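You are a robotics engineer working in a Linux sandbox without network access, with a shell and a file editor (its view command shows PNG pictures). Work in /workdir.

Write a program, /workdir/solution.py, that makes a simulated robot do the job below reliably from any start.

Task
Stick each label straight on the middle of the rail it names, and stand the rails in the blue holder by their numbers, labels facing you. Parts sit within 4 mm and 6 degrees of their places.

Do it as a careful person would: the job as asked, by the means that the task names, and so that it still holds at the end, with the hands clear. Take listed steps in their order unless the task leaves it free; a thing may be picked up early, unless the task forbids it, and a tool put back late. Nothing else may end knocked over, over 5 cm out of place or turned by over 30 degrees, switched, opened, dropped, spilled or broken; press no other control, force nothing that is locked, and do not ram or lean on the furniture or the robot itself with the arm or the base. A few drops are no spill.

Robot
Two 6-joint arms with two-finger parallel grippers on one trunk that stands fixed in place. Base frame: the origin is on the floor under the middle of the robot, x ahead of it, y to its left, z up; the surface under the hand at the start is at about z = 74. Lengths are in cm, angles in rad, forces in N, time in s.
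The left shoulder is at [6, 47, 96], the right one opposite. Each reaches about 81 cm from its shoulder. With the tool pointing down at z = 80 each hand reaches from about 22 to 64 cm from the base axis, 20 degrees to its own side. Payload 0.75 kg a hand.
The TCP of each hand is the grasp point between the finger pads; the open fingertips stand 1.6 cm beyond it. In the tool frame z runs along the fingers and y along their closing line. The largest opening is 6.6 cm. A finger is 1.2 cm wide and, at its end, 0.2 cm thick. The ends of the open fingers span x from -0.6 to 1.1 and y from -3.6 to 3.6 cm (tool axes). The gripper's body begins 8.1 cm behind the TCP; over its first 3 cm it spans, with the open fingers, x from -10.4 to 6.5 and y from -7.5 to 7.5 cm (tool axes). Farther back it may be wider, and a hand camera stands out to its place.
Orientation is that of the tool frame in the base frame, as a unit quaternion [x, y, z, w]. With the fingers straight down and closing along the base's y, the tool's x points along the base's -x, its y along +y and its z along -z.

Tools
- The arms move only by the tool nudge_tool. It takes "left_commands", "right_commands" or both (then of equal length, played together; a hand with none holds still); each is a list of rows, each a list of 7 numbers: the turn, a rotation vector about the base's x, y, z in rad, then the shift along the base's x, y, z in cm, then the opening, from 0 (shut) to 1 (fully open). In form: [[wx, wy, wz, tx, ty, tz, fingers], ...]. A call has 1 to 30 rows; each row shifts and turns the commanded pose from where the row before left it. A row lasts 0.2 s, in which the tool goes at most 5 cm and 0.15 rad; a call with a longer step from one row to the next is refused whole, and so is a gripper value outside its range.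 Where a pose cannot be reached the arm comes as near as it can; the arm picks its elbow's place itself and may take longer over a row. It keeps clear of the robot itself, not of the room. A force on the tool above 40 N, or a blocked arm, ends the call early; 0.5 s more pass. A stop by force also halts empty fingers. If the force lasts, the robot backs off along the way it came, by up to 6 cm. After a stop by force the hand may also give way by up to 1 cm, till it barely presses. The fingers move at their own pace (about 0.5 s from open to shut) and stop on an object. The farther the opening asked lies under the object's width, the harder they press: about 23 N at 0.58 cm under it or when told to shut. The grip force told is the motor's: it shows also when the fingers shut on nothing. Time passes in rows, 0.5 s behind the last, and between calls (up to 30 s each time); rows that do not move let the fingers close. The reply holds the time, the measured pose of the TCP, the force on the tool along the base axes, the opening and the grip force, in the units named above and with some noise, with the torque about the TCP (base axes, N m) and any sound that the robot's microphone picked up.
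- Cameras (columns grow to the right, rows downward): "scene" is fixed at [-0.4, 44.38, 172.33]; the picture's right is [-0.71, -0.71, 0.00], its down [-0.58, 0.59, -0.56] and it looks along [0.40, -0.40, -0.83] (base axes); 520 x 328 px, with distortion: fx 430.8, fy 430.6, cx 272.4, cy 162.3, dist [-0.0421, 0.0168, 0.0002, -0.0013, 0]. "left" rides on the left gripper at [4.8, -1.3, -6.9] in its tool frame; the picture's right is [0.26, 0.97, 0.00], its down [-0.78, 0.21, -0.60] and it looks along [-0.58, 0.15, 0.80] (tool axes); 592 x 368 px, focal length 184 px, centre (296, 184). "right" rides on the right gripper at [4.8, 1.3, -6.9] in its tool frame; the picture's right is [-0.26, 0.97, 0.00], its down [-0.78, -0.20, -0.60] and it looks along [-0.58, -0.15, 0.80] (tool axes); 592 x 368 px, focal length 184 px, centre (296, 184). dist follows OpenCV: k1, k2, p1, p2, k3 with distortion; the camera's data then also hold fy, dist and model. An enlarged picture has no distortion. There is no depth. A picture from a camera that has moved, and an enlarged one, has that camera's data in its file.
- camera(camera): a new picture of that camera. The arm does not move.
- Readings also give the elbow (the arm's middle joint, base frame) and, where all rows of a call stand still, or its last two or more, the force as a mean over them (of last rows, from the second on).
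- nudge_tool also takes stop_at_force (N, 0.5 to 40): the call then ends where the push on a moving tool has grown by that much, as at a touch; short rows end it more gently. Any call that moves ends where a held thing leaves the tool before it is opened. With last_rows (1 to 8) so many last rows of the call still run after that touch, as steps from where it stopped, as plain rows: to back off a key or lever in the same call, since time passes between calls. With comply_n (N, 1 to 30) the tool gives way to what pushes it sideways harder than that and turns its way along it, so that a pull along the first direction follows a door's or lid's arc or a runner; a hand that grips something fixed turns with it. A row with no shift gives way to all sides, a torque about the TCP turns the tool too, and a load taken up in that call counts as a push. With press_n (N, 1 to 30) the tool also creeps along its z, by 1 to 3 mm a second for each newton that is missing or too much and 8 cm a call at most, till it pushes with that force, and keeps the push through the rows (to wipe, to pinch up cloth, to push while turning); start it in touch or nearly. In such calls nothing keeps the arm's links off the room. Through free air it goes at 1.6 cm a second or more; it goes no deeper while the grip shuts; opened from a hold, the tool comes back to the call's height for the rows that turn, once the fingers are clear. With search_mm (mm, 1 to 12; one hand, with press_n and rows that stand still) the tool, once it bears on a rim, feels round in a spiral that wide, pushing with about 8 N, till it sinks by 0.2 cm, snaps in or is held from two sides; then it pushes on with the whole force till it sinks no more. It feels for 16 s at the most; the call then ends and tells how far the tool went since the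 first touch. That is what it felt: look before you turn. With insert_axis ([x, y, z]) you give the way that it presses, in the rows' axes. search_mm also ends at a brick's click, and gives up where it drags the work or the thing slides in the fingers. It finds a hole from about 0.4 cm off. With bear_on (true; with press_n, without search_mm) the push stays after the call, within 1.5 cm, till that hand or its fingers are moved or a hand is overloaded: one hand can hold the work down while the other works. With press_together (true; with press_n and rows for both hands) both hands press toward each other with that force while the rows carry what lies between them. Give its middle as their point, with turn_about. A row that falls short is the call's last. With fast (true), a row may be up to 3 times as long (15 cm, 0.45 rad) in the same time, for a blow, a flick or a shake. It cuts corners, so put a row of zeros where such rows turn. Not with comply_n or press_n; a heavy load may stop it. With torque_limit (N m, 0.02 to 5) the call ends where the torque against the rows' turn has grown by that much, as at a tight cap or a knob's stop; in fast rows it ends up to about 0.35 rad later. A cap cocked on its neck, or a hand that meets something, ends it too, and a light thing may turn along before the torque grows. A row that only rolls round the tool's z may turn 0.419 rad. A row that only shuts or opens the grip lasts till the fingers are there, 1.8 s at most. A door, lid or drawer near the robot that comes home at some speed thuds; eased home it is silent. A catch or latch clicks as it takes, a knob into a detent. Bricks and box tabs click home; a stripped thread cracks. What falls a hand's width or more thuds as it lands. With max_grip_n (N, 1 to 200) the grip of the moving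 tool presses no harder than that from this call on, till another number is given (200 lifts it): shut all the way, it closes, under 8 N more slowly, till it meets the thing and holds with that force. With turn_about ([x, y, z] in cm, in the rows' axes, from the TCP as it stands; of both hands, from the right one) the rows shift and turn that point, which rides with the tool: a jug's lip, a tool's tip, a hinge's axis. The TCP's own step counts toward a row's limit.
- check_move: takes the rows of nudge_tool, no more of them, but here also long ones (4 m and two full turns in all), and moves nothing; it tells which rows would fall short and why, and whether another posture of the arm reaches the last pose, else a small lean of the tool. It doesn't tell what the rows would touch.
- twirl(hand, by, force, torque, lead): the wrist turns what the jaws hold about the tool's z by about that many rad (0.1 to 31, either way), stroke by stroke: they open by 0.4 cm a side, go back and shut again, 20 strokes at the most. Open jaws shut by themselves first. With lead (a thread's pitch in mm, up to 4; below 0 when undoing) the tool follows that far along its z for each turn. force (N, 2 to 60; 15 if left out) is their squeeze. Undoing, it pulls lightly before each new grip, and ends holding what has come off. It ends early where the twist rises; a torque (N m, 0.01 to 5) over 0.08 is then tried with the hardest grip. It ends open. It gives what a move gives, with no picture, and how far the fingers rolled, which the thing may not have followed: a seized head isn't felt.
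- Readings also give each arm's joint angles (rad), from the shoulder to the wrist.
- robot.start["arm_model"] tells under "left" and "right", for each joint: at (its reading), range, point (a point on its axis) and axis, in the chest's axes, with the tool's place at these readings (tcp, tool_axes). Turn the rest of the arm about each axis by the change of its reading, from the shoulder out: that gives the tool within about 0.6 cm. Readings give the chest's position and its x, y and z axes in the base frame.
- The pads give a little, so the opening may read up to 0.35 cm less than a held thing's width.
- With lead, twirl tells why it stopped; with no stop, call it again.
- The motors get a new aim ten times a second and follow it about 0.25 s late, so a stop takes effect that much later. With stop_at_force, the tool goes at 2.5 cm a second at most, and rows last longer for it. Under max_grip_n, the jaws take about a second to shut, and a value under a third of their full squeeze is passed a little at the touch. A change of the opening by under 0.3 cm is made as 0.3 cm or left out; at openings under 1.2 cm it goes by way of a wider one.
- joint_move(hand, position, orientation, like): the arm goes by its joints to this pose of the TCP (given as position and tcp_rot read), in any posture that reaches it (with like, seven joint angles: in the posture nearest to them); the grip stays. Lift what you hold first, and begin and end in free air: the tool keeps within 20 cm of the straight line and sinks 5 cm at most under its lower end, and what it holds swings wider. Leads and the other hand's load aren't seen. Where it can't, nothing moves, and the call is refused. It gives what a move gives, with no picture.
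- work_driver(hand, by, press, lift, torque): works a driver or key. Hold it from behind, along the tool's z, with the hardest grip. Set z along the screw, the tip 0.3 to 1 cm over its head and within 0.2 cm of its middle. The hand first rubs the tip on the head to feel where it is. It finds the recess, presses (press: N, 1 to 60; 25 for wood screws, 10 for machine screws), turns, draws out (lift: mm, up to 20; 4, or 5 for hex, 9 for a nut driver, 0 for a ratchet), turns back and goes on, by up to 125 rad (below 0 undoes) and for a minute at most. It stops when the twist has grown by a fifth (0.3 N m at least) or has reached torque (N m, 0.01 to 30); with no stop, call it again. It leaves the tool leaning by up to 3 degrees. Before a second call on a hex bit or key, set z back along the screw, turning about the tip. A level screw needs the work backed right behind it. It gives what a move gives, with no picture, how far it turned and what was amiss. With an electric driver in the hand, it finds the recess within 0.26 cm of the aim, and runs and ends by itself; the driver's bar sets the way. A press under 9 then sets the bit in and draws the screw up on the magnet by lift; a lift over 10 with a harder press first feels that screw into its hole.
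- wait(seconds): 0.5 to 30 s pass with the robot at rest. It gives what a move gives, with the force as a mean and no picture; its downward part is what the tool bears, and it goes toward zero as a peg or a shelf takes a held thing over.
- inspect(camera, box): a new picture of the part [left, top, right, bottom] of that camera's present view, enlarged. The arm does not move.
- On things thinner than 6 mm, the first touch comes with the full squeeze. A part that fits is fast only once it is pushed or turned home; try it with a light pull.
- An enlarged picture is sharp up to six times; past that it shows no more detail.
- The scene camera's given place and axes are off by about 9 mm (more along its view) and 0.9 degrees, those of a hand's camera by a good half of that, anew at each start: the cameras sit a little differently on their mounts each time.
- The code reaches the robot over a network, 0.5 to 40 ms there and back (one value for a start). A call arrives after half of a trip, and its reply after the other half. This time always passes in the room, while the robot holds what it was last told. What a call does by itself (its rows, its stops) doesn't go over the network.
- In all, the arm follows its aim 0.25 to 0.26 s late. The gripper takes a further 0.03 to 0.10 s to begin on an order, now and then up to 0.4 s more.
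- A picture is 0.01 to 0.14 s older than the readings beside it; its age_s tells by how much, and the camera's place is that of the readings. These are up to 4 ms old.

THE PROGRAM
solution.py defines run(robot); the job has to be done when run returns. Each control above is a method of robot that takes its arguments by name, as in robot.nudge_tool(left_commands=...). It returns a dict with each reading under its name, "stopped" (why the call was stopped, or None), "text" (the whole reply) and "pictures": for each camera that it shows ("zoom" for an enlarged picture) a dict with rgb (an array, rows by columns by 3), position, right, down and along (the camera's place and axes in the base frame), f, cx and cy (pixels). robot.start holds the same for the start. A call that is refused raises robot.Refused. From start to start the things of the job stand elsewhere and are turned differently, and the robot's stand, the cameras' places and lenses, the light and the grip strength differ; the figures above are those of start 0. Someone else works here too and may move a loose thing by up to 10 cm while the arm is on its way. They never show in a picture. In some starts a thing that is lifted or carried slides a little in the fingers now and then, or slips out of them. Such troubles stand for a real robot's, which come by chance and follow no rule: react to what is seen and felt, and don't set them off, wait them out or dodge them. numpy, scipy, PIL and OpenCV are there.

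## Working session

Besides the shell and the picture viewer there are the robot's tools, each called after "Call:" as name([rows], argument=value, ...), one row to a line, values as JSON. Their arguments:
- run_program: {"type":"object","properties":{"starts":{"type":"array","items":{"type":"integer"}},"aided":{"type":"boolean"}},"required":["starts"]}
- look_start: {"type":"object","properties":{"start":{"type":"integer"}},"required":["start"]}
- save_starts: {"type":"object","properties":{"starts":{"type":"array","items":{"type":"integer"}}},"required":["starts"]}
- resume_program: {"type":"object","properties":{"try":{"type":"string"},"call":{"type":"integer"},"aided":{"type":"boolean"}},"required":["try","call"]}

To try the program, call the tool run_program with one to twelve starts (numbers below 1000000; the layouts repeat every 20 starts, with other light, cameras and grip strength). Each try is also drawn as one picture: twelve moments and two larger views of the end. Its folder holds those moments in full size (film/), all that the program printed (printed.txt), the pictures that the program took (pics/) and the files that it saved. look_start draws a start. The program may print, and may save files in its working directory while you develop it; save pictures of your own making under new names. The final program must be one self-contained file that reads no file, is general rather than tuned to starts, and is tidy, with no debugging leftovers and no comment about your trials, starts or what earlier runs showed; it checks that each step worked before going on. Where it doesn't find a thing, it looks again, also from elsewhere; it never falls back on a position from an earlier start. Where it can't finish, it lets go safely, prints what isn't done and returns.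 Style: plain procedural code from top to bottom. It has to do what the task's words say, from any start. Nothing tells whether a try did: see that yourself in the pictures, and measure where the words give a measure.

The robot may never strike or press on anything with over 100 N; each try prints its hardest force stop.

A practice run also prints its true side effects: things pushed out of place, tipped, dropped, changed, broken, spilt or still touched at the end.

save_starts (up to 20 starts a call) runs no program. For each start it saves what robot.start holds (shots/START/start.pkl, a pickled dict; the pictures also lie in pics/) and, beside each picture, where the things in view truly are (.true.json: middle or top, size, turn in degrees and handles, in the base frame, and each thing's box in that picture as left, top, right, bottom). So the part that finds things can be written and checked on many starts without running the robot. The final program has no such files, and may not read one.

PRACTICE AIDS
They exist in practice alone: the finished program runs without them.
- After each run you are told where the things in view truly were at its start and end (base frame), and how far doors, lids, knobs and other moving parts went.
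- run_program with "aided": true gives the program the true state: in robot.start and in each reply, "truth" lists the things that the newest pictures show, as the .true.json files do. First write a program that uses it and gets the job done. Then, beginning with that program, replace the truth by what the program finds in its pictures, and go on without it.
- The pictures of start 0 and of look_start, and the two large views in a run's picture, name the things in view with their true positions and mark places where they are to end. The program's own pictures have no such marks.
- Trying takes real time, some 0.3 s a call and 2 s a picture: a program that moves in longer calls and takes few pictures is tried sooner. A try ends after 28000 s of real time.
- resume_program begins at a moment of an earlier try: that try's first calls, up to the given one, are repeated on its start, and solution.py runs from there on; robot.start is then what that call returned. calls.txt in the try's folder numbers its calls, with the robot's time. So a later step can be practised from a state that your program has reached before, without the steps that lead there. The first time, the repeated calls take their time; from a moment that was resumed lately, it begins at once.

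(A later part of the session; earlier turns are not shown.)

```bash
cd /workdir && cat src/h_labels.py
```

```text
# ---------------------------------------------------------------- handling the labels

TOLERANCE = (0.4, 0.4, rad(6))      # of a label's place: across, along and in its turn
SLIDING_TILT = rad(7)               # a label that lies flatter than this has begun to stick
HOVERING_TILT = rad(11)
CREEP = 0.05                        # by which pinning draws a laid label back
TUG = 0.45
GENTLE_GRIP = 16                    # N; with it the fingers close slowly
AJAR = 0.5                          # they close gently only this far, or they would not squeeze afterwards
MOST_PUSHED = 3.6                   # the dispenser is never moved farther than this
TILT_PER_CM = rad(20)               # how its tilt follows the height of the fingertips


def lead_label(T, rows, within=None, step=3.0):
    """Go through rows of a move with a label, which lies or is to lie at T."""
    for row in rows:
        for _ in range(3):
            if slide("right", at_label(T, *row), within=within, step=step, opening=row[0]):
                break
            if "left the tool" not in S["reading"]["stopped"]:      # what became of the label is seen later
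                raise Trouble("the fingers met something at the label")
        trace()  # DEV


def label_frame(off):
    """The frame of a label whose upper end is off its goal by x, y and a turn."""
    return shift(off[0], off[1] + 3) @ about_z(off[2]) @ shift(y=-3)


def errors(T):
    return np.array([T[0, 3], T[1, 3], yaw_of(T[:2, 0])])


def left_on_liner(view, name):
    """Where a label lies on the dispenser, on which it may have slid forward; None if it isn't there."""
    for ahead in (0, 2.5, 5):
        slot = S["on liner"][name] @ shift(y=ahead)
        off = match_print(view, name, place("dispenser") @ slot)
        if off is not None:
            return slot @ label_frame(off)
    return None


def push_dispenser(slot):
    """Move a dispenser that stands too near the arm's foot back a little, pushing low on its front where
    a label is gone; False if that can't be done."""
    planned, way = place("dispenser"), min(2.0, MOST_PUSHED - S["pushed"])
    free = [x for x in (label_slot(k)[0, 3] for k in range(4))
            if all(abs(T[0, 3] - x) > 2 for T in S["on liner"].values())]
    if not free or way < 0.5:
        return False
    x = min(free, key=lambda x: abs(x - slot[0, 3]))
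    side = np.sign(slot[0, 3] - x)
    tools = [shift(x + 2.5 * side, -1.8) @ pointing(rad(90 - aside * side), rad(52), rad(roll * side)) @ shift(*-TIP)
             for aside, roll in ((65, -90), (65, 0), (55, 0))]
    ways = [[shift(z=3) @ G, shift(z=-2.8) @ G, shift(0, 0.9 + way, -2.8) @ G] for G in tools]
    ways = [poses for poses in ways if passable("right", planned @ poses[:2], room(["dispenser"]), 0, 0)]
    if not ways:
        return False
    S["pushed"] += 0.5
    set_grip("right", FULL_GAP)
    travel("right", planned @ ways[0][0], 0.3)
    over, before, pushed = min(ways, key=lambda poses: shortfall("right", planned @ poses))
    say("push", [shortfall("right", planned @ poses) for poses in ways])  # DEV
    travel("right", planned @ over, 0.15)
    check_place("right", "dispenser", planned)
    set_grip("right", 0)
    T = place("dispenser")
    if creep("right", T @ before):
        creep("right", T @ pushed, slack=1.6)
    say("pushing", apply(inv(T) @ tool_pose("right"), TIP).round(2), S["reading"]["right_ft_force"]); look("right")  # DEV
    creep("right", T @ over, 0.7)
    set_grip("right", FULL_GAP)
    set_place("dispenser", T @ shift(y=0.7 * way), (0.7, 0.7, 0.08))
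    if not sight(look("right"), "dispenser"):
        search("dispenser", ["right"])
    S["pushed"] += max(norm(difference(T, place("dispenser"))[:2]) - 0.5, 0)
    say("pushed", difference(T, place("dispenser")).round(2))  # DEV
    return True


def go_to_label(name):
    """Bring the open fingers over the rail's label; returns the moves that take it."""
    arrived = False
    while True:
        (pitch, short), slot = plan_pick(name), S["on liner"][name]
        T = place("dispenser") @ slot
        cramped = (short > 0.3 or pitch > 75) and norm(T[:2, 3] - SHOULDER["right"][:2]) < 28
        if cramped and (arrived or pitch is None) and push_dispenser(slot):
            arrived = False
            continue
        if pitch is None or (arrived and short > 0.8):
            raise DeadEnd(f"can't get at the {name} label")
        way_in, peeling = picking(pitch, 0.1 * min(S["missed"].get(name, 0), 3))
        set_grip("right", way_in[0][0], GENTLE_GRIP)
        travel("right", at_label(T, *way_in[0]))
        if arrived:
            return way_in, peeling
        arrived = True                                  # the robot's check of a move holds only from near by


def pick_label(name):
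    """Get a fingertip under the label's free end, pinch it and peel it off the dispenser."""
    slot = S["on liner"].get(name)
    if slot is None or slot[1, 3] > OVERHANG - 0.6:
        raise DeadEnd(f"the {name} label doesn't stand out from the dispenser")
    take_turn("right")
    way_in, peeling = go_to_label(name)
    say("pick", name, way_in[0][1])  # DEV
    check_place("right", "dispenser", place("dispenser"))
    lead_label(place("dispenser") @ slot, way_in[1:2], 0.15)
    check_place("right", "dispenser", place("dispenser"))
    T = place("dispenser") @ slot
    lead_label(T, in_steps(way_in[1:3]))
    DEV["trace"] = [name, T]; trace()  # DEV
    lead_label(T, way_in[3:], step=0.4)
    set_grip("right", AJAR, GENTLE_GRIP)
    say("pinch", gap("right"))  # DEV
    set_grip("right", 0)
    say("pinch", gap("right"), S["reading"]["right_grip_force"], S["reading"]["right_ft_force"])  # DEV
    trace(); say("trace", *DEV.pop("trace")[3:])  # DEV
    if not slide("right", *[at_label(T, *row) for row in peeling], within=None):
        lead_label(T, peeling[1:])
    view = look("right")
    depth_truth(name)  # DEV
    sight(view, "dispenser")
    left = left_on_liner(view, name)
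    if left is not None:
        untouched = left[1, 3] - slot[1, 3] < 0.25
        S["on liner"][name], S["missed"][name] = left, untouched * (S["missed"].get(name, 0) + 1)
        raise Trouble(f"the {name} label stayed on the dispenser")
    del S["on liner"][name]
    S["label in hand"] = name


def sight_label(name, tilts=(0,)):
    """Measure a rail and the label on it; returns the label's frame on the rail's face and how
    steeply it rises behind its upper end, or None twice."""
    view = look("right")
    bare = dict(view, hidden=view["hidden"].copy())
    cover(bare, bare["hidden"], apply(inv(camera_pose(view)) @ place(name) @ ON_FACE, corners((2.3, 3.5, 0))))
    sight(bare, name)
    off = match_print(view, name, place(name) @ ON_FACE, tilts)
    view["marks"] = bare.get("marks", [])  # DEV
    say("tip", apply(inv(place(name) @ ON_FACE) @ tool_pose("right"), TIP - (0, gap("right") / 2, 0)).round(2), rail_error(name))  # DEV
    return (None, None) if off is None else (label_frame(off), off[3])


def aim_by(name, seen, row):
    """The frame in which a row brings the held label from where it is seen to the rail's middle."""
    x, y, yaw = errors(inv(place(name) @ ON_FACE @ seen) @ tool_pose("right") @ inv(at_label(np.eye(4), *row)))
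    return shift(x, y) @ about_z(yaw)


def tip_height(name):
    return apply(inv(place(name) @ ON_FACE) @ tool_pose("right"), TIP)[2]


def lay_label(name, allowed):
    """Lower the held label step by step.  While only its far edge touches it still slides, and is steered to
    the rail's middle, within the allowed share of the tolerance.  Returns the frame that the moves refer to,
    or None if the label has slipped out onto the rail."""
    aim, z, lower, sighted = shift(y=0.5), 3.5, 3.3, False
    for attempt in range(20):
        lead_label(place(name) @ ON_FACE @ aim, in_steps([laying(z), laying(lower)]))
        seen, tilt = sight_label(name, (0.05, 0.25, 0.45, 0.65))
        z = tip_height(name)
        if seen is None:
            lower = z - 0.3
        elif tilt < SLIDING_TILT and z > 2.7:
            return None
        else:
            seen, sighted = shift(y=-CREEP) @ seen, True
            if tilt < SLIDING_TILT:
                break
            aim = aim_by(name, seen, laying(z))
            ready = tilt < HOVERING_TILT + rad(2) and norm(errors(seen) / TOLERANCE) < allowed / 2 + attempt / 80
            lower = z - min((tilt - (rad(3) if ready else HOVERING_TILT)) / TILT_PER_CM, 0.5)
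        if z < laid_height(aim):
            break
    if not sighted:
        S["label in hand"] = None
        raise DeadEnd(f"the {name} label is not in the fingers")
    return aim


def holds_true(name, aim, allowed):
    """Tug at the laid label: if it sticks, the rail comes along.  It is never pushed, which makes it slip."""
    z = laid_height(aim)
    lead_label(place(name) @ ON_FACE @ aim, in_steps([laying(tip_height(name)), np.add(laying(z), (0, 0, -TUG, 0))]))
    seen, tilt = sight_label(name, (0, 0.15))
    DEV["before"] = (place(name), None if seen is None else errors(seen))  # DEV
    return seen is None or (tilt < SLIDING_TILT and max(abs(errors(shift(y=-CREEP) @ seen) / TOLERANCE)) < allowed)


def press(rows=()):
    """Bear down with the right hand, and keep that up through the rows."""
    play("right", [[0] * 6 + [S["grip"]["right"]]] * 6 + list(rows), press_n=4, insert_axis=[0, 0, -1])
    show("dab")  # DEV


def release_label(name, aim):
    """Let the label's end sink with the lower finger and roll the hand till the other finger pins the label.
    Then the lower one can be drawn off the glue without taking label and rail along."""
    opening, pitch = PINNING[0][:2]
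    set_grip("right", opening)
    T = place(name) @ ON_FACE @ aim
    _, y, z = apply(inv(T) @ tool_pose("right"), TIP - (0, opening / 2, 0))
    lead_label(T, in_steps([(opening, pitch, y, z), *PINNING]))
    back = tool_pose("right")[:3, 1] * (PINNING[-1][0] - 6.4) / 2
    press(with_opening("right", [[0, 0, 0, *back, 0]], 6.4))


def stick_label(name):
    """Lay the held label on the middle of its rail and let go of it."""
    planned = place(name)
    take_turn("right")
    set_grip("right", 0)
    travel("right", at_label(planned @ ON_FACE, *OVER_RAIL[0]))
    check_place("right", name, planned)
    lead_label(place(name) @ ON_FACE, OVER_RAIL[1:2], 0.15)
    check_place("right", name, place(name))
    lead_label(place(name) @ ON_FACE, OVER_RAIL[2:])
    for allowed in (0.55, 0.6, 0.65, 0.7, 0.8, 0.9, 1):
        aim = lay_label(name, allowed)
        say("aim", aim is not None and errors(aim).round(2))  # DEV
        if aim is None or holds_true(name, aim, allowed) or allowed == 1:
            break
        say("peel")  # DEV
        lead_label(place(name) @ ON_FACE @ aim, in_steps([laying(tip_height(name)), PEELING_UP]))
    S["label in hand"], S["on rail"][name] = None, ON_FACE
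    if aim is not None:
        release_label(name, aim)
    slide("right", shift(z=3) @ tool_pose("right"), within=None)
    set_place(name, place(name) @ shift(y=0.5), (1, 1, 0.05))


def press_label(name):
    """Dab the label down all over, and measure where it sits."""
    take_turn("right")
    set_grip("right", FULL_GAP)
    travel("right", at_label(place(name) @ ON_FACE, FULL_GAP, 90, -FULL_GAP / 2, 5), 1.0)
    if not sight(look("right"), name):
        S["lost"].add(name)
        raise Trouble(f"the {name} rail is not where it was")
    seen, _ = sight_label(name)  # DEV
    say("RELEASE", name, difference(DEV["before"][0], place(name))[:2].round(1), DEV["before"][1] is not None and DEV["before"][1].round(2), seen is not None and errors(seen).round(2), label_height(name))  # DEV
    T = place(name) @ ON_FACE
    lead_label(T, [(1.2, 90, -0.6, 2)])
    for opening, x in ((1.2, 0), (2.8, 0), (4.8, 1.1), (4.8, -1.1)):
        lead_label(T @ shift(x), [(opening, 90, -opening / 2, z) for z in (1.2, 0.7, 0.3)])
        press()
        say("at", apply(inv(T) @ tool_pose("right"), TIP).round(2))  # DEV
        slide("right", shift(z=1.6) @ tool_pose("right"), within=None)
        say("up", apply(inv(T) @ tool_pose("right"), TIP).round(2))  # DEV
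    S["pressed"].add(name)
    for pitch, z in ((90, 4), (75, 5), (60, 4)):
        lead_label(T, [(FULL_GAP, pitch, -FULL_GAP / 2, z)])
        seen, _ = sight_label(name)
        if seen is not None:
            S["on rail"][name] = ON_FACE @ seen
            say("LABEL", name, errors(seen).round(2))  # DEV
            if (abs(errors(seen)) < TOLERANCE).all():
                S["true"].add(name)
                break
    label_truth(name)  # DEV
```

```bash
cd /workdir && cat src/a_base.py src/i_job.py
```

```text
"""Label the four rails and stand them in the blue holder.

Lengths are in cm and poses are 4 x 4 matrices in the base frame.  The arms' readings are off by
some degrees, so one Kalman filter learns each arm's joint offsets and camera mount together with
the places of the things, from the edges that the hand cameras see.
"""
import re
from itertools import cycle, islice, permutations, product

import cv2
import numpy as np

S = {}          # the robot, its last readings and all that has been learnt so far
HANDS = ("left", "right")


class Trouble(Exception):
    """A step did not work."""


class DeadEnd(Trouble):
    """A step can't be taken as things stand."""


# ---------------------------------------------------------------- geometry

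inv = np.linalg.inv
norm = np.linalg.norm
rad = np.radians


def unit(v):
    return np.array(v, float) / norm(v)


def wrap(angle):
    return (angle + np.pi) % (2 * np.pi) - np.pi


def turn(vector):
    return cv2.Rodrigues(np.array(vector, float))[0]


def turn_vector(R):
    v = np.array([R[2, 1] - R[1, 2], R[0, 2] - R[2, 0], R[1, 0] - R[0, 1]]) / 2
    sine, cosine = norm(v), (np.trace(R) - 1) / 2
    if cosine < -0.99:
        return cv2.Rodrigues(R)[0].ravel()
    return v * (np.arctan2(sine, cosine) / sine if sine > 1e-9 else 1)


def frame(R=np.eye(3), p=(0, 0, 0)):
    T = np.eye(4)
    T[:3, :3], T[:3, 3] = R, p
    return T


def shift(x=0, y=0, z=0):
    return frame(p=(x, y, z))


def about_x(a):
    c, s = np.cos(a), np.sin(a)
    return np.array([[1, 0, 0, 0], [0, c, -s, 0], [0, s, c, 0], [0, 0, 0, 1.0]])


def about_y(a):
    c, s = np.cos(a), np.sin(a)
    return np.array([[c, 0, s, 0], [0, 1, 0, 0], [-s, 0, c, 0], [0, 0, 0, 1.0]])


def about_z(a):
    c, s = np.cos(a), np.sin(a)
    return np.array([[c, -s, 0, 0], [s, c, 0, 0], [0, 0, 1, 0], [0, 0, 0, 1.0]])


def apply(T, points):
    return np.asarray(points, float) @ T[:3, :3].T + T[:3, 3]


def small_move(d):
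    return frame(turn(d[3:]), d[:3])


def difference(A, B):
    """The shift and turn, in the axes of A, that lead from A to B."""
    D = inv(A) @ B
    return np.r_[D[:3, 3], turn_vector(D[:3, :3])]


def between(A, B, share):
    return A @ small_move(difference(A, B) * share)


def pointing(heading, pitch, roll=0):
    """Fingers along a heading, pitched below the level; at roll 0 the camera is underneath."""
    return about_z(heading) @ about_y(np.pi / 2 + pitch) @ about_z(roll)


def yaw_of(v):
    return np.arctan2(v[1], v[0])


# ---------------------------------------------------------------- the arms

SHOULDER = {"left": np.array([6.0, 47.0, 96.0]), "right": np.array([6.0, -47.0, 96.0])}
UPPER_ARM, ELBOW_BEND, FOREARM, HAND = 30.585, 0.19595, 30.0, 19.97
JOINT_RANGE = np.array([[-3.05, -1.81, 0.04, -3.05, -1.83, -3.05], [3.05, 1.22, 3.1, 3.05, 2.19, 3.05]])
FRICTION_LAG = np.array([0.0025, 0.012, 0.0065, 0.004, 0.005, 0.003])
FULL_GAP = 6.6
TIP = np.array([0.36, 0.0, 1.5])       # middle of the shut fingertips in the tool frame


def forward(hand, q):
    a, b = q[1] + ELBOW_BEND, q[1] + q[2]
    wrist = shift(UPPER_ARM * np.sin(a) + FOREARM * np.sin(b), 0, UPPER_ARM * np.cos(a) + FOREARM * np.cos(b))
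    return (shift(*SHOULDER[hand]) @ about_z(q[0]) @ wrist @ about_y(b) @ about_z(q[3])
            @ about_y(q[4]) @ about_z(q[5]) @ shift(z=HAND))


def inverse(hand, T):
    """Joint angles with the elbow up and the wrist bent down; None where the arm is too short.
    It is never quite stretched, or the elbow might snap through."""
    wrist = T[:3, 3] - HAND * T[:3, 2] - SHOULDER[hand]
    if not 2 < norm(wrist) < UPPER_ARM + FOREARM + 1:
        return None
    waist, lean, d = yaw_of(wrist), np.arccos(unit(wrist)[2]), min(norm(wrist), UPPER_ARM + FOREARM - 1.1)
    a = lean - np.arccos((UPPER_ARM ** 2 + d * d - FOREARM ** 2) / (2 * UPPER_ARM * d))
    b = lean + np.arccos((FOREARM ** 2 + d * d - UPPER_ARM ** 2) / (2 * FOREARM * d))
    M = (about_z(waist) @ about_y(b)).T[:3, :3] @ T[:3, :3]
    return np.array([waist, a - ELBOW_BEND, b - a + ELBOW_BEND, np.arctan2(M[1, 2], M[0, 2]),
                     np.arccos(np.clip(M[2, 2], -1, 1)), np.arctan2(M[2, 1], -M[2, 0])])


def joints(hand):
    q = np.array(S["reading"][hand + "_joint angles"])[[0, 1, 3, 4, 5, 6]]
    return q * [-1, 1, 1, -1, 1, -1] if hand == "left" else q


def gap(hand):
    return S["reading"][hand + "_finger_gap"]


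def joint_errors(hand, q, x=None):
    """True minus read joint angles: fixed offsets, and a sag that grows with the reach."""
    e = value(hand, x)
    a, b = np.sin(q[1] + ELBOW_BEND), np.sin(q[1] + q[2])
    return e[:6] + [0, e[6] * (a + b - 1.2), e[7] * (b - 0.9), 0, 0, 0]


def tool_pose(hand):
    q = joints(hand)
    return forward(hand, q + joint_errors(hand, q))


def joints_for(hand, T):
    """What the joints have to read for the tool to be truly at T; None if out of reach."""
    q = inverse(hand, T)
    if q is None:
        return None
    q = q - joint_errors(hand, q)
    return q if (q > JOINT_RANGE[0]).all() and (q < JOINT_RANGE[1]).all() else None


# ---------------------------------------------------------------- the filter

def add_unknown(name, mean, spread):
    """Enter an unknown in the filter, or forget what was known of it."""
    if name not in S["index"]:
        n = len(S["x"])
        S["index"][name] = slice(n, n + len(mean))
        S["x"], S["P"] = np.pad(S["x"], (0, len(mean))), np.pad(S["P"], (0, len(mean)))
    i = S["index"][name]
    S["x"][i] = mean
    S["P"][i, :] = S["P"][:, i] = 0
    S["P"][i, i] = np.diag(np.square(spread))


def value(name, x=None):
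    return (S["x"] if x is None else x)[S["index"][name]]


def sensitivity(pose_of, names, x):
    """The pose that the state x stands for, and how it changes with the named unknowns."""
    T, H = pose_of(x), np.zeros((6, len(x)))
    for name in names:
        for k in range(S["index"][name].start, S["index"][name].stop):
            nudged = x.copy()
            nudged[k] += 1e-4
            H[:, k] = difference(T, pose_of(nudged)) / 1e-4
    return T, H


def learn(pose_of, names, seen, noise):
    """An iterated Kalman update from a seen pose; one too far from the expected is left out."""
    x = S["x"]
    for _ in range(3):
        expected, H = sensitivity(pose_of, names, x)
        residual = difference(expected, seen) + H @ (x - S["x"])
        weight = inv(H @ S["P"] @ H.T + noise)
        gain = S["P"] @ H.T @ weight
        x = S["x"] + gain @ residual
    if not residual @ weight @ residual < 45:
        return False
    P = S["P"] - gain @ H @ S["P"]
    S["x"], S["P"] = x, (P + P.T) / 2
    return True


# ---------------------------------------------------------------- moving

def play(hand, rows, **options):
    for k in range(0, len(rows), 30):
        part = [[float(v) for v in row] for row in rows[k:k + 30]]
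        S["reading"] = S["robot"].nudge_tool(**{hand + "_commands": part}, **options)
        if S["reading"]["stopped"]:
            stop_note(hand)  # DEV
            return False
    return True


def rows_through(hand, path):
    poses = [forward(hand, q) for q in path]
    return np.array([np.r_[turn_vector(B[:3, :3] @ A[:3, :3].T), B[:3, 3] - A[:3, 3], S["grip"][hand]]
                     for A, B in zip(poses, poses[1:])])


def shortfall(hand, poses):
    """By how much the robot would fall short of the poses in order to keep clear of itself."""
    path = [joints_for(hand, T) for T in poses]
    if any(q is None for q in path):
        return np.inf
    rows = rows_through(hand, [*np.linspace(joints(hand), path[0], 9), *path[1:]])
    text = S["robot"].check_move(**{hand + "_commands": rows.tolist()})["text"]
    return max((float(cm) for row, cm in re.findall(r"row (\d+): [^;]*; short by ([\d.]+)", text) if int(row) >= 8),
               default=0)


def rows_along(hand, path, step=4.5):
    """Rows that follow a path of joint angles."""
    rows = []
    for q0, q1 in zip(path, path[1:]):
        for n in range(1, 200):
            part = rows_through(hand, np.linspace(q0, q1, n + 1))
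            if (norm(part[:, :3], axis=1).max() < 0.14 and norm(part[:, 3:6], axis=1).max() < step
                    and np.abs(q1 - q0).max() / n < 0.2):
                break
        rows += list(part)
    return rows


def with_opening(hand, rows, opening):
    """The same move, with the fingers going to a new opening on the way."""
    change = opening / FULL_GAP - S["grip"][hand]
    stages = max(1, int(abs(change) * FULL_GAP / 0.4))
    parts = -(-stages // len(rows))
    rows = np.repeat(np.array(rows) / parts, parts, axis=0)
    rows[:, 6] = S["grip"][hand] + change * np.ceil(np.arange(1, len(rows) + 1) * stages / len(rows)) / stages
    rows[:, 6], S["grip"][hand] = np.clip(rows[:, 6], 0, 1), opening / FULL_GAP
    return rows


def follow(hand, path, step=4.5, opening=None):
    """Lead the joints along a path; each one's command runs ahead by what friction holds back.
    What they fall short beyond that is made up for in the next move."""
    commands, last = [joints(hand) + S["lead"][hand]], joints(hand)
    for q in path:
        moves = np.abs(q - last) > 0.0016
        lead = 0.85 * FRICTION_LAG * np.sign(q - last) * moves
        last = np.where(moves, q, last)
        commands.append(last + lead)
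    rows = rows_along(hand, commands, step)
    done = play(hand, rows if opening is None else with_opening(hand, rows, opening))
    S["lead"][hand] = np.clip(commands[-1] - joints(hand), -FRICTION_LAG, FRICTION_LAG) if done else np.zeros(6)
    return done


def settle(hand, q, within=0.1, tries=8):
    """Each move ends a little off by chance: try again till the tool is near enough."""
    for k in range(tries):
        d = difference(forward(hand, joints(hand)), forward(hand, q))
        if norm(d[:3]) < within * (1 + k / tries) and norm(d[3:]) < 0.01 + within / 15:
            break
        if k > 1 and norm(d[:3]) > within + 1:
            raise Trouble(f"the {hand} arm is held back")
        follow(hand, [q])


def line(hand, poses, step=3.0):
    """Joint path on which the tool goes straight from pose to pose; None if it can't."""
    path = []
    for A, B in zip(poses, poses[1:]):
        d = difference(A, B)
        n = int(max(norm(d[:3]) / step, norm(d[3:]) / 0.12)) + 1
        path += [joints_for(hand, between(A, B, k / n)) for k in range(1, n + 1)]
    if any(q is None for q in path) or (len(path) > 1 and np.abs(np.diff(path, axis=0)).max() > 1):
        return None
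    return path


def slide(hand, *poses, step=3.0, within=0.1, **options):
    """Go in straight lines through the poses, and settle on the last unless within is None."""
    path = line(hand, [tool_pose(hand), *poses], step)
    if path is None:
        raise Trouble(f"the {hand} arm can't reach")
    done = follow(hand, path, **options)
    if done and within:
        settle(hand, path[-1], within)
    return done


def creep(hand, goal, step=0.35, slack=0.8):
    """Go straight to a pose in small steps, which the arm keeps to best; False if the tool is held back."""
    start = tool_pose(hand)
    count = int(norm(difference(start, goal)[:3]) / step) + 1
    for k in range(1, count + 1):
        T = between(start, goal, k / count)
        if not slide(hand, T, within=None) or norm(difference(tool_pose(hand), T)[:3]) > slack:
            return False
    return True


def set_grip(hand, opening, force=200):
    S["grip"][hand] = opening / FULL_GAP
    play(hand, [[0] * 6 + [S["grip"][hand]]], max_grip_n=force)


# ---------------------------------------------------------------- the job

def advance(name):
    """Take the next step with a rail: bring it to a place that suits, label it, or stand it."""
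    if S["where"].get(name) in HANDS:
        return put_back(S["where"][name], name)
    for thing in (name, "holder"):
        if thing not in S["where"] or thing in S["lost"]:
            search(thing, ["right", "left"])
            return S["lost"].discard(thing)
    grasps = end_grasps(name)

    def stands_freely(T):
        return plan_standing(name, T, grasps, 0.3)

    def stands(T):
        return plan_standing(name, T, grasps, -np.inf)

    def labels(T):
        return can_label(name, T)

    def suits_both(T):
        return labels(T) and stands_freely(T)

    if name in S["pressed"]:
        needs = [(stands_freely, None), (stands, None)]
    else:
        needs = [(labels, None)] if name in S["on rail"] else [(suits_both, 800), (labels, None)]
    for suits, tries in needs:
        T = next((T for T in directions(name, place(name)) if not leans(name) and suits(T)), None)
        if T is None:
            if plan := plan_carry(name, suits, tries):
                say("carry", name, plan[0], plan[3][:2, 3].round(0))  # DEV
                return carry(name, *plan)
        elif name in S["pressed"]:
            say("raise", name, suits(T)[0], np.round(suits(T)[2:], 1))  # DEV
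            return stand(name, *suits(T))
        elif name in S["on rail"]:
            return press_label(name)
        else:
            value(name)[2] = yaw_of(T[:2, 0])
            if S["label in hand"] != name:
                pick_label(name)
            stick_label(name)
            return press_label(name)
    if len(ways_to_lift(name, place(name))) < 3 and (plan := plan_shove(name)):
        say("shove", name, plan[0], plan[2][:2, 3])  # DEV
        return shove(name, *plan)
    raise DeadEnd(f"no way to handle the {name} rail where it lies")


def recover():
    """After a setback: note a rail that has left the working hand, and get that hand up and free."""
    hand = S["working"]
    for name in held_by(hand):
        set_grip(hand, 0)
        if grips(hand, name):
            return
    empty = not (hand == "right" and S["label in hand"])
    if empty and gap(hand) > 1:
        set_grip(hand, min(gap(hand) + 1, FULL_GAP))
    path = line(hand, [tool_pose(hand), shift(z=3) @ tool_pose(hand)])
    if path:
        follow(hand, path)
    if empty:
        set_grip(hand, FULL_GAP)


def work():
    """Do the rails one by one, the short ones first, so that no finger works beside a taller one."""
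    setbacks = dict.fromkeys(RAIL_LENGTH, 0)
    for _ in range(80):
        todo = [name for name in RAIL_LENGTH if S["where"].get(name) != "holder" or name in S["lost"]]
        todo = held_by(S["working"]) or [name for name in todo if S["label in hand"] in (name, None)]
        name = min(todo, key=lambda n: setbacks[n] // 3, default=None)
        if name is None or setbacks[name] >= 12:
            return
        try:
            advance(name)
        except (Trouble, S["robot"].Refused) as trouble:
            if DEV.get("m", 0) > 10: return  # DEV
            say("SETBACK", trouble); mishap(name)  # DEV
            setbacks[name] += 3 if isinstance(trouble, DeadEnd) else 1
            recover()


def finish():
    """Set down what a hand may still hold, and take both hands out of the way."""
    for hand in sorted(HANDS, key=lambda h: h != S["working"]):
        if held_by(hand):
            play(hand, [[0, 0, 0, 0, 0, -1, 0]] * 30, stop_at_force=15)
            set_grip(hand, FULL_GAP)
            grips(hand, held_by(hand)[0])
            recover()
        park(hand)


def run(robot):
    begin(robot)
    for steps in ((survey, study_labels, work), (finish,)):
        try:
            for step in steps:
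                step()
        except (Trouble, robot.Refused) as trouble:
            print("Stopped:", trouble)
    for name in RAIL_LENGTH:
        if name not in S["on rail"]:
            print(f"Not done: the {name} rail has no label.")
        elif name not in S["true"]:
            print(f"Not done: the label was not seen true on the middle of the {name} rail.")
        if S["where"].get(name) != "holder" or name in S["lost"]:
            print(f"Not done: the {name} rail is not in the holder.")
```

```bash
cd /workdir && cat src/f_plan.py src/g_rails.py
```

```text
# ---------------------------------------------------------------- planning

UP = shift(z=5)
ENOUGH = 0.5        # the least clearance of a planned move that the cameras guide
TIPPING = range(0, 91, 10)      # degrees by which a rail is raised
CLEAR_OF_TABLE = 7              # at this one it hangs free, still leaning back so that it can't fall on its label

FREE_END = 2.0                  # the part of a label that is bent up to pinch it

# Moves with a label.  Each row: opening, pitch in degrees, and the y and z of the fingertip on its glue side.
OVER_RAIL = [(0, 60, -4, 9), (0, 50, 0.3, 5.4), (0, 50, 0.1, 4)]
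PEELING_UP = (0, 50, -0.7, 3.4)
PINNING = [(1.25, 50, -3.1, 0.3), (2.8, 85, -4.1, 0.3), (3.2, 100, -4.4, 0.65)]


def laying(z):
    """The row that keeps the held label's far edge at its place while the fingertips sink to z."""
    return 0, 50, 0.022 * z ** 3 - 2.1, z


def laid_height(aim):
    """The height of the fingertips at which a label's far end lies flat and its near fold is still in the air.
    A label that has to be aimed farther forward is held deeper."""
    return np.clip(1.8 - aim[1, 3], 1.0, 1.55)


def at_label(T, opening, pitch, y, z):
    """The tool at a label whose frame is T, with the fingers closing across the paper."""
    return T @ shift(0, y, z) @ pointing(np.pi / 2, rad(pitch), np.pi / 2) @ shift(*((0, opening / 2, 0) - TIP))


def in_steps(rows):
    """The move from the first row through the others, in steps so small that the arm keeps to it."""
    steps = []
    for a, b in zip(rows, rows[1:]):
        count = int(max(np.abs(np.subtract(b, a)) / (0.41, 6.1, 0.31, 0.31))) + 1
        steps += [(0.4 * round(opening / 0.4), *rest) for opening, *rest in np.linspace(a, b, count + 1)[1:]]
    return steps


def picking(pitch, bolder=0):
    """The way down behind a label's free end, under it and up till the end leans on the pad; and the pinch and
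    the way off the liner.  The finger meets the end while it rises: pushed lengthwise, the label would slide."""
    c, s = np.cos(rad(pitch)), np.sin(rad(pitch))
    wide = max(0.4 * np.ceil(2 * FREE_END * np.sin(rad(pitch - 26)) / 0.4), 2.0)
    deep = min(0.56 / (c / s + 0.2), wide * c - 0.13)

    def under_end(bend, hold):
        return FREE_END * (1 - np.cos(rad(bend))) - 3 + hold * c + bolder, FREE_END * np.sin(rad(bend)) - hold * s

    way_in = [(-3.5, 4.5), (-3.5, 0.5 - deep), (max(deep * c / s - 3.2, -2.92) + bolder, -deep),
              under_end(20, 0.6), under_end(max(pitch - 33, 30), 0.65)]
    way_out = [(-0.85, 2.6), (-0.5, 3.5), (0.3, 5), (0, 9)]
    return [(wide, pitch, *point) for point in way_in], [(0, pitch, *point) for point in way_out]


def plan_pick(name):
    """The best pitch for taking the rail's label, and by how much the arm falls short there."""
    T, obstacles, short = place("dispenser") @ S["on liner"][name], room(), {}
    for least, pitch in product((0.1, -0.7, -1.5), (65, 60, 70, 55, 75, 50, 45, 80)):
        way_in, peeling = ([at_label(T, *row) for row in part] for part in picking(pitch))
        if (pitch not in short and passable("right", way_in, obstacles, picking(pitch)[0][0][0], least)
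                and passable("right", peeling, obstacles, 0, least)):
            short[pitch] = shortfall("right", [shift(x=-0.3) @ G for G in way_in])
            if short[pitch] == 0:
                break
    say("short", short)  # DEV
    return min(short.items(), key=lambda item: item[1], default=(None, np.inf))


def can_label(name, T):
    poses = [at_label(T @ ON_FACE, *row) for row in (OVER_RAIL[1], laying(1.3), (0, 50, -3.5, 1), (0, 100, -2.6, 1.2))]
    return passable("right", poses, room([name]), 2.0, ENOUGH, step=4)


def grasp_pose(along, pitch):
    """The tool in a rail's frame, across its width and leaning toward its lower end."""
    return shift(0, along, 0.45 * abs(np.cos(rad(pitch))) - 0.55) @ pointing(-np.pi / 2, rad(pitch)) @ shift(*-TIP)


def tipped(name, T, twist, drag, angle, fallen=False):
    """A rail that is tipped up from T over its lower end, while it turns by twist and is lifted; or where it
    would come to lie if it fell from there.  With drag, that end trails along the table toward the hand."""
    hinge = shift(0, -RAIL_LENGTH[name] / 2, -RAIL_THICKNESS / 2)
    foot = (T @ hinge @ shift(y=drag * RAIL_LENGTH[name] * (1 - np.cos(rad(angle))))
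            @ about_z(twist * (angle / 90) ** (1 + drag)))
    if fallen:
        return foot @ inv(hinge)
    return shift(z=0.25 * min(angle / 20, 1) + max(angle - 50, 0) / 10) @ foot @ about_x(rad(angle)) @ inv(hinge)


def raising(name, T, twist, drag):
    return [tipped(name, T, twist, drag, angle) for angle in TIPPING]


def space_round(name, T, obstacles):
    """The room that a rail lying at T has beside and above it, and to the table's rim."""
    balls = np.vstack([rail_balls(name, T), rail_balls(name, UP @ T)])
    return min(room_around(balls, obstacles).min(), on_map("to rim", balls).min() - 1)


def over_pocket(name, height):
    """An upright rail with its lower end this high over the holder's top."""
    return shift(z=HOLDER_HEIGHT - POCKET_FLOOR + height) @ standing(name)


def way_to_holder(name, upright):
    """From upright on the table to over the pocket, coming in from the front."""
    over = over_pocket(name, 2.0)
    return [shift(z=over[2, 3] - upright[2, 3]) @ upright, over @ shift(z=4), over]


def end_grasps(name):
    """The hands and grasps with which the rail can be put in its pocket."""
    found, obstacles = [], room([name])
    for hand, pitch in product(("right", "left"), (65, 55, 75, 85)):
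        G = grasp_pose(RAIL_LENGTH[name] / 2 - 2.6, pitch)
        seated = standing(name) @ G
        if passable(hand, [over_pocket(name, 2.0) @ G, seated, seated @ shift(z=-4)], obstacles, 6.2, 0.1):
            found.append((hand, G))
    return found


def plan_standing(name, T, grasps, space):
    """Hand, grasp, twist and drag that take a rail lying at T to its pocket; None if there are none.
    As it leaves the table it leans over a place with so much space round it."""
    obstacles, total = room([name]), wrap(value("holder")[2] - yaw_of(T[:2, 0]))
    for hand, G in grasps:
        if not passable(hand, [UP @ T @ G, T @ G], obstacles, FULL_GAP, ENOUGH):
            continue
        load = rail_balls(name, inv(G))
        for drag, twist in product((0, 0.5, 1), (total, total / 2, 0)):
            if space_round(name, tipped(name, T, twist, drag, TIPPING[CLEAR_OF_TABLE], fallen=True), obstacles) < space:
                continue
            poses = raising(name, T, twist, drag)
            if passable(hand, [R @ G for R in poses + way_to_holder(name, poses[-1])], obstacles, RAIL_WIDTH, 0.4, load, 4):
                return hand, G, twist, drag
    return None


CARRY_GRASPS = [about_z(half_turn) @ grasp_pose(along, pitch)
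                for along, pitch in sorted(product((0, 2.5, -2.5, 4, -4), (90, 75, 105, 60, 120)),
                                           key=lambda g: g[0] ** 2 + abs(g[1] - 90) / 3) for half_turn in (0, np.pi)]


def lifting(name, T, hand, G, obstacles, least):
    """Poses in which a hand lifts a rail from T, drawing it out first if need be; None if it can't."""
    if not passable(hand, [UP @ T @ G, T @ G], obstacles, FULL_GAP, least, step=5):
        return None
    least = min(0.2, room_around(rail_balls(name, T), obstacles).min() - 0.15)
    for out in (0, 2.5, -2.5, 5, -5, 10, -10):
        poses = [UP @ T] if out == 0 else [T @ shift(z=0.6), T @ shift(0, out, 0.6), UP @ T @ shift(y=out)]
        if passable(hand, [R @ G for R in [T] + poses], obstacles, RAIL_WIDTH, least, rail_balls(name, inv(G))):
            return poses
    return None


def empty_hands():
    return ("left",) if S["label in hand"] else HANDS


def ways_to_lift(name, T):
    """All the hands and grasps that lift a rail from T, the roomy ones first."""
    obstacles, found = room([name]), {}
    for least, k, hand in product((0.85, 0.2), range(len(CARRY_GRASPS)), empty_hands()):
        if (hand, k) not in found and (poses := lifting(name, T, hand, CARRY_GRASPS[k], obstacles, least)):
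            found[hand, k] = poses
    return [(hand, CARRY_GRASPS[k], poses) for (hand, k), poses in found.items()]


def free_places(name):
    """Places on the table with room round the rail, the roomy ones before the holder first."""
    obstacles, found, handy = room([name]), [], place("holder") @ shift(y=-15)
    for x, y, yaw in product(range(22, 60, 2), range(-54, 40, 3), rad(range(0, 180, 15))):
        T = shift(x, y, value("table")[0] + RAIL_THICKNESS / 2) @ about_z(yaw)
        space = space_round(name, T, obstacles)
        if space > 1.2:
            found.append((norm(T[:2, 3] - handy[:2, 3]) / 7 - min(space, 3.5), T))
    return [T @ about_z(half_turn) for _, T in sorted(found, key=lambda f: f[0]) for half_turn in (0, np.pi)]


def directions(name, T):
    """The frames that a rail at T may be given: a bare rail has no top end yet."""
    return [T] if name in S["on rail"] else [T, T @ about_z(np.pi)]


def plan_carry(name, suits, tries=None):
    """Hand, grasp, lift and goal of the next carry that brings a rail to a place that suits, of which
    only so many are tried; None if there is none."""
    obstacles, places, goals = room([name]), free_places(name), []
    ways = ways_to_lift(name, place(name))
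    nudge = shift(0.6, 0.6) @ about_z(0.05)

    def way_to(goal, ways):
        return next(((hand, G, poses, T) for hand, G, poses in ways for T in directions(name, goal)
                     if passable(hand, [UP @ T @ G, T @ G], obstacles, FULL_GAP, 0.85, step=5)), None)

    for T in places[:tries] if ways else ():
        if all(suits(T @ N) for N in (np.eye(4), nudge, inv(nudge))):
            goals.append(T)
            if plan := way_to(T, ways):
                return plan
            if len(goals) == 25:
                break
    halfway = (plan for T in places if (plan := way_to(T, ways)))
    for plan in islice(halfway, 0, 600 if goals else 0, 7):
        onward = ways_to_lift(name, plan[3])
        if any(way_to(goal, onward) for goal in goals):
            return plan
    return None


def plan_shove(name):
    """Hand, tool pose and shift, both in the rail's frame, of a push with shut fingers after which a rail
    that lies in a tight spot can be lifted; None if there is none."""
    T, obstacles, everything = place(name), room([name]), room()
    for length, direction in product((2.5, 5, 8), np.array([(1, 0, 0), (-1, 0, 0), (0, 1, 0), (0, -1, 0)])):
        way = shift(*length * direction)
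        if space_round(name, T @ way, obstacles) < 0 or len(ways_to_lift(name, T @ way)) < 3:
            continue
        behind = shift(*-direction * (shape(name)[0][1] + 1.4))
        for least, pitch, heading, roll, hand in product((0.5, 0.1), (90, 70, 55), range(0, 360, 45),
                                                         range(0, 360, 90), empty_hands()):
            G = behind @ pointing(rad(heading), rad(pitch), rad(roll)) @ shift(*-TIP)
            if (passable(hand, [UP @ T @ G, T @ G], everything, 0, least)
                    and passable(hand, [T @ G, T @ way @ G, UP @ T @ way @ G], obstacles, 0, least)):
                return hand, G, way
    return None


# ---------------------------------------------------------------- handling the rails

def check_place(hand, name, planned):
    """Measure a thing that the hand is about to work on; it has to be where the plan has it."""
    here = tool_pose(hand)
    seen = sight(look(hand), name)
    if not seen:
        slide(hand, shift(z=3) @ here, within=None)
        search(name, [hand] + [other for other in HANDS if other != hand])
    off = difference(planned, place(name))
    say("check", name, off[[0, 1, 5]].round(2), seen)  # DEV
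    if S["where"][name] != "table" or norm(off[:2]) > 1.5 or norm(off[3:]) > 0.12:
        raise Trouble(f"the {name} is not where it was")
    if not seen:
        take_turn(hand)
        travel(hand, here, 0.15)


def grips(hand, name):
    """Whether the rail is between the fingers; if not, it has to be looked for."""
    if abs(gap(hand) - RAIL_WIDTH) < 0.35:
        return True
    if S["where"][name] == hand:
        set_place(name, pose(name))
        S["fallen"].add(name)
    S["lost"].add(name)
    return False


def check_grip(hand, name):
    if not grips(hand, name):
        raise Trouble(f"the {name} rail is not in the fingers")


def mask_held(view, name):
    cover(view, view["hidden"], apply(inv(mount(view["hand"])) @ in_hand(), corners(shape(name)[0][1])), 2)
    return view


def sight_held(hand, name, box=None):
    """Measure how the rail lies in the hand; returns the picture, or None if it doesn't show that."""
    for part in (box, None):
        check_grip(hand, name)
        view = look(hand, part)
        for scale, share in ((1, 0.86), (4, 0.75), (1, 0.6)):
            add_unknown("slip", value("slip") * (0, 1, 1, 1, 0, 0),
                        (0.05, 0.25 * scale, 0.15 * scale, 0.04 * scale, 0.01, 0.01))
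            if measure(view, in_sight(view, name, pose(name), model_of(name)),
                       lambda x: inv(mount(hand, x)) @ in_hand(x), ["slip", hand + " camera"], view["hidden"],
                       least=(40, share)):
                say("slip", value("slip").round(2))  # DEV
                return view
        say("held rail not measured")  # DEV
        set_grip(hand, 0)
    check_grip(hand, name)
    return None


def check_held(hand, name, box=None):
    view = sight_held(hand, name, box)
    if view is None:
        raise Trouble(f"can't see how the {name} rail lies in the hand")
    return view


def haul(hand, name, poses):
    """Take the held rail through poses."""
    if not slide(hand, *[T @ inv(in_hand()) for T in poses], step=2.0, within=None):
        raise Trouble(f"the {hand} arm was stopped with the {name} rail")


def take(hand, name, G):
    """Grip a lying rail across its width."""
    planned = place(name)
    take_turn(hand)
    set_grip(hand, FULL_GAP)
    travel(hand, UP @ planned @ G)
    check_place(hand, name, planned)
    slide(hand, shift(z=2.4) @ place(name) @ G, within=0.15)
    check_place(hand, name, place(name))
    if not creep(hand, place(name) @ G):
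        raise Trouble(f"the fingers met something at the {name} rail")
    set_grip(hand, 0)
    show("shut", hand)  # DEV
    check_grip(hand, name)
    S["where"][name], S["grasp"], S["way"] = hand, G, [place(name)]
    add_unknown("slip", np.zeros(6), np.zeros(6))


def put_down(hand, name, T):
    """Lay the held rail at T, from over it, and let go."""
    sight_held(hand, name)
    slide(hand, shift(z=1.2) @ T @ inv(in_hand()), within=0.25)
    slide(hand, shift(z=0.05) @ T @ inv(in_hand()), step=1.0, within=None)
    check_grip(hand, name)
    set_place(name, pose(name))
    set_grip(hand, FULL_GAP)
    S["fallen"].discard(name)
    slide(hand, UP @ tool_pose(hand), within=None)
    check_place(hand, name, place(name))


def put_back(hand, name):
    """Take a held rail back the way it came and let go of it."""
    check_grip(hand, name)
    nearest = 1 + np.argmin([norm(difference(pose(name), T) * (1, 1, 1, 15, 15, 15)) for T in S["way"][1:]])
    travel(hand, S["way"][nearest] @ inv(in_hand()))
    haul(hand, name, S["way"][nearest:0:-1])
    put_down(hand, name, S["way"][0])


def carry(name, hand, G, lift, goal):
    planned = place(name)
    take(hand, name, G)
    S["way"] += [place(name) @ inv(planned) @ T for T in lift]
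    haul(hand, name, S["way"][1:])
    check_held(hand, name)
    travel(hand, UP @ goal @ G)
    put_down(hand, name, goal)


def shove(name, hand, G, way):
    """Push a rail along the table, out of a tight spot."""
    planned = place(name)
    take_turn(hand)
    set_grip(hand, 4)
    travel(hand, UP @ planned @ G)
    check_place(hand, name, planned)
    set_grip(hand, 0)
    T = place(name)
    if creep(hand, T @ G):
        creep(hand, T @ way @ shift(*0.8 * unit(way[:3, 3])) @ G, 0.7)
        set_place(name, T @ way, (0.7, 0.7, 0.1))
    slide(hand, UP @ tool_pose(hand), within=None)
    set_grip(hand, 4)
    check_place(hand, name, T @ way)


def sight_over_holder(hand, name):
    """Measure the held rail and the holder; False if the holder doesn't show."""
    view = check_held(hand, name, FINGER_BOX)
    seen = refine(mask_held(view, name), "holder")
    if not seen:
        doubt("holder")
        seen = refine(mask_held(look(hand), name), "holder")
    say("end", apply(inv(over_pocket(name, 0) @ shift(y=-RAIL_LENGTH[name] / 2)) @ pose(name), (0, -RAIL_LENGTH[name] / 2, 0)).round(2), S["reading"][hand + "_ft_force"])  # DEV
    return seen


def insert(hand, name):
    """Line the rail up over its pocket and lower it; where it catches on the rim, lift it and try
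    again a little aside."""
    for x, z in ((0, 0), (0, 0), (0, 1), (0, -1), (1, 0), (-1, 0), (1, 1), (-1, -1), (1, -1), (-1, 1)):
        aside, seen = shift(0.45 * x, 0, 0.4 * z), False
        for height in (1.2, 0.7):
            slide(hand, over_pocket(name, height) @ aside @ inv(in_hand()), step=1.0, within=0.12 * height)
            seen |= sight_over_holder(hand, name)
        if not seen:
            S["lost"].add("holder")
            raise Trouble(f"the holder is not under the {name} rail")
        for height in (0.45, 0.2, -0.05):
            slide(hand, over_pocket(name, height) @ aside @ inv(in_hand()), within=None)
        for depth in (0.9, 2.4, HOLDER_HEIGHT - POCKET_FLOOR):
            slide(hand, over_pocket(name, -depth) @ aside @ inv(in_hand()), step=1.0, within=None)
            sight_over_holder(hand, name)
            if over_pocket(name, 0)[2, 3] - pose(name)[2, 3] < 0.7 * depth - 0.15:
                break
        else:
            return
    raise Trouble(f"the {name} rail won't go into its pocket")


def stand(name, hand, G, twist, drag):
    """Take a rail by its top end, raise it and lower it into its pocket."""
    take(hand, name, G)
    poses = raising(name, place(name), twist, drag)
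    S["way"] = poses + way_to_holder(name, poses[-1])
    haul(hand, name, S["way"][1:CLEAR_OF_TABLE + 1])
    check_held(hand, name, FINGER_BOX)
    haul(hand, name, S["way"][CLEAR_OF_TABLE + 1:-1])
    slide(hand, S["way"][-2] @ inv(in_hand()), step=1.0, within=0.5)
    haul(hand, name, S["way"][-1:])
    doubt("holder")
    sight_over_holder(hand, name)
    insert(hand, name)
    set_grip(hand, 6.3)
    S["where"][name] = "holder"
    slide(hand, tool_pose(hand) @ shift(z=-4), within=None)
    if not is_standing(look(hand), name):
        S["lost"].add(name)
        raise Trouble(f"the {name} rail doesn't stand in its pocket")
```

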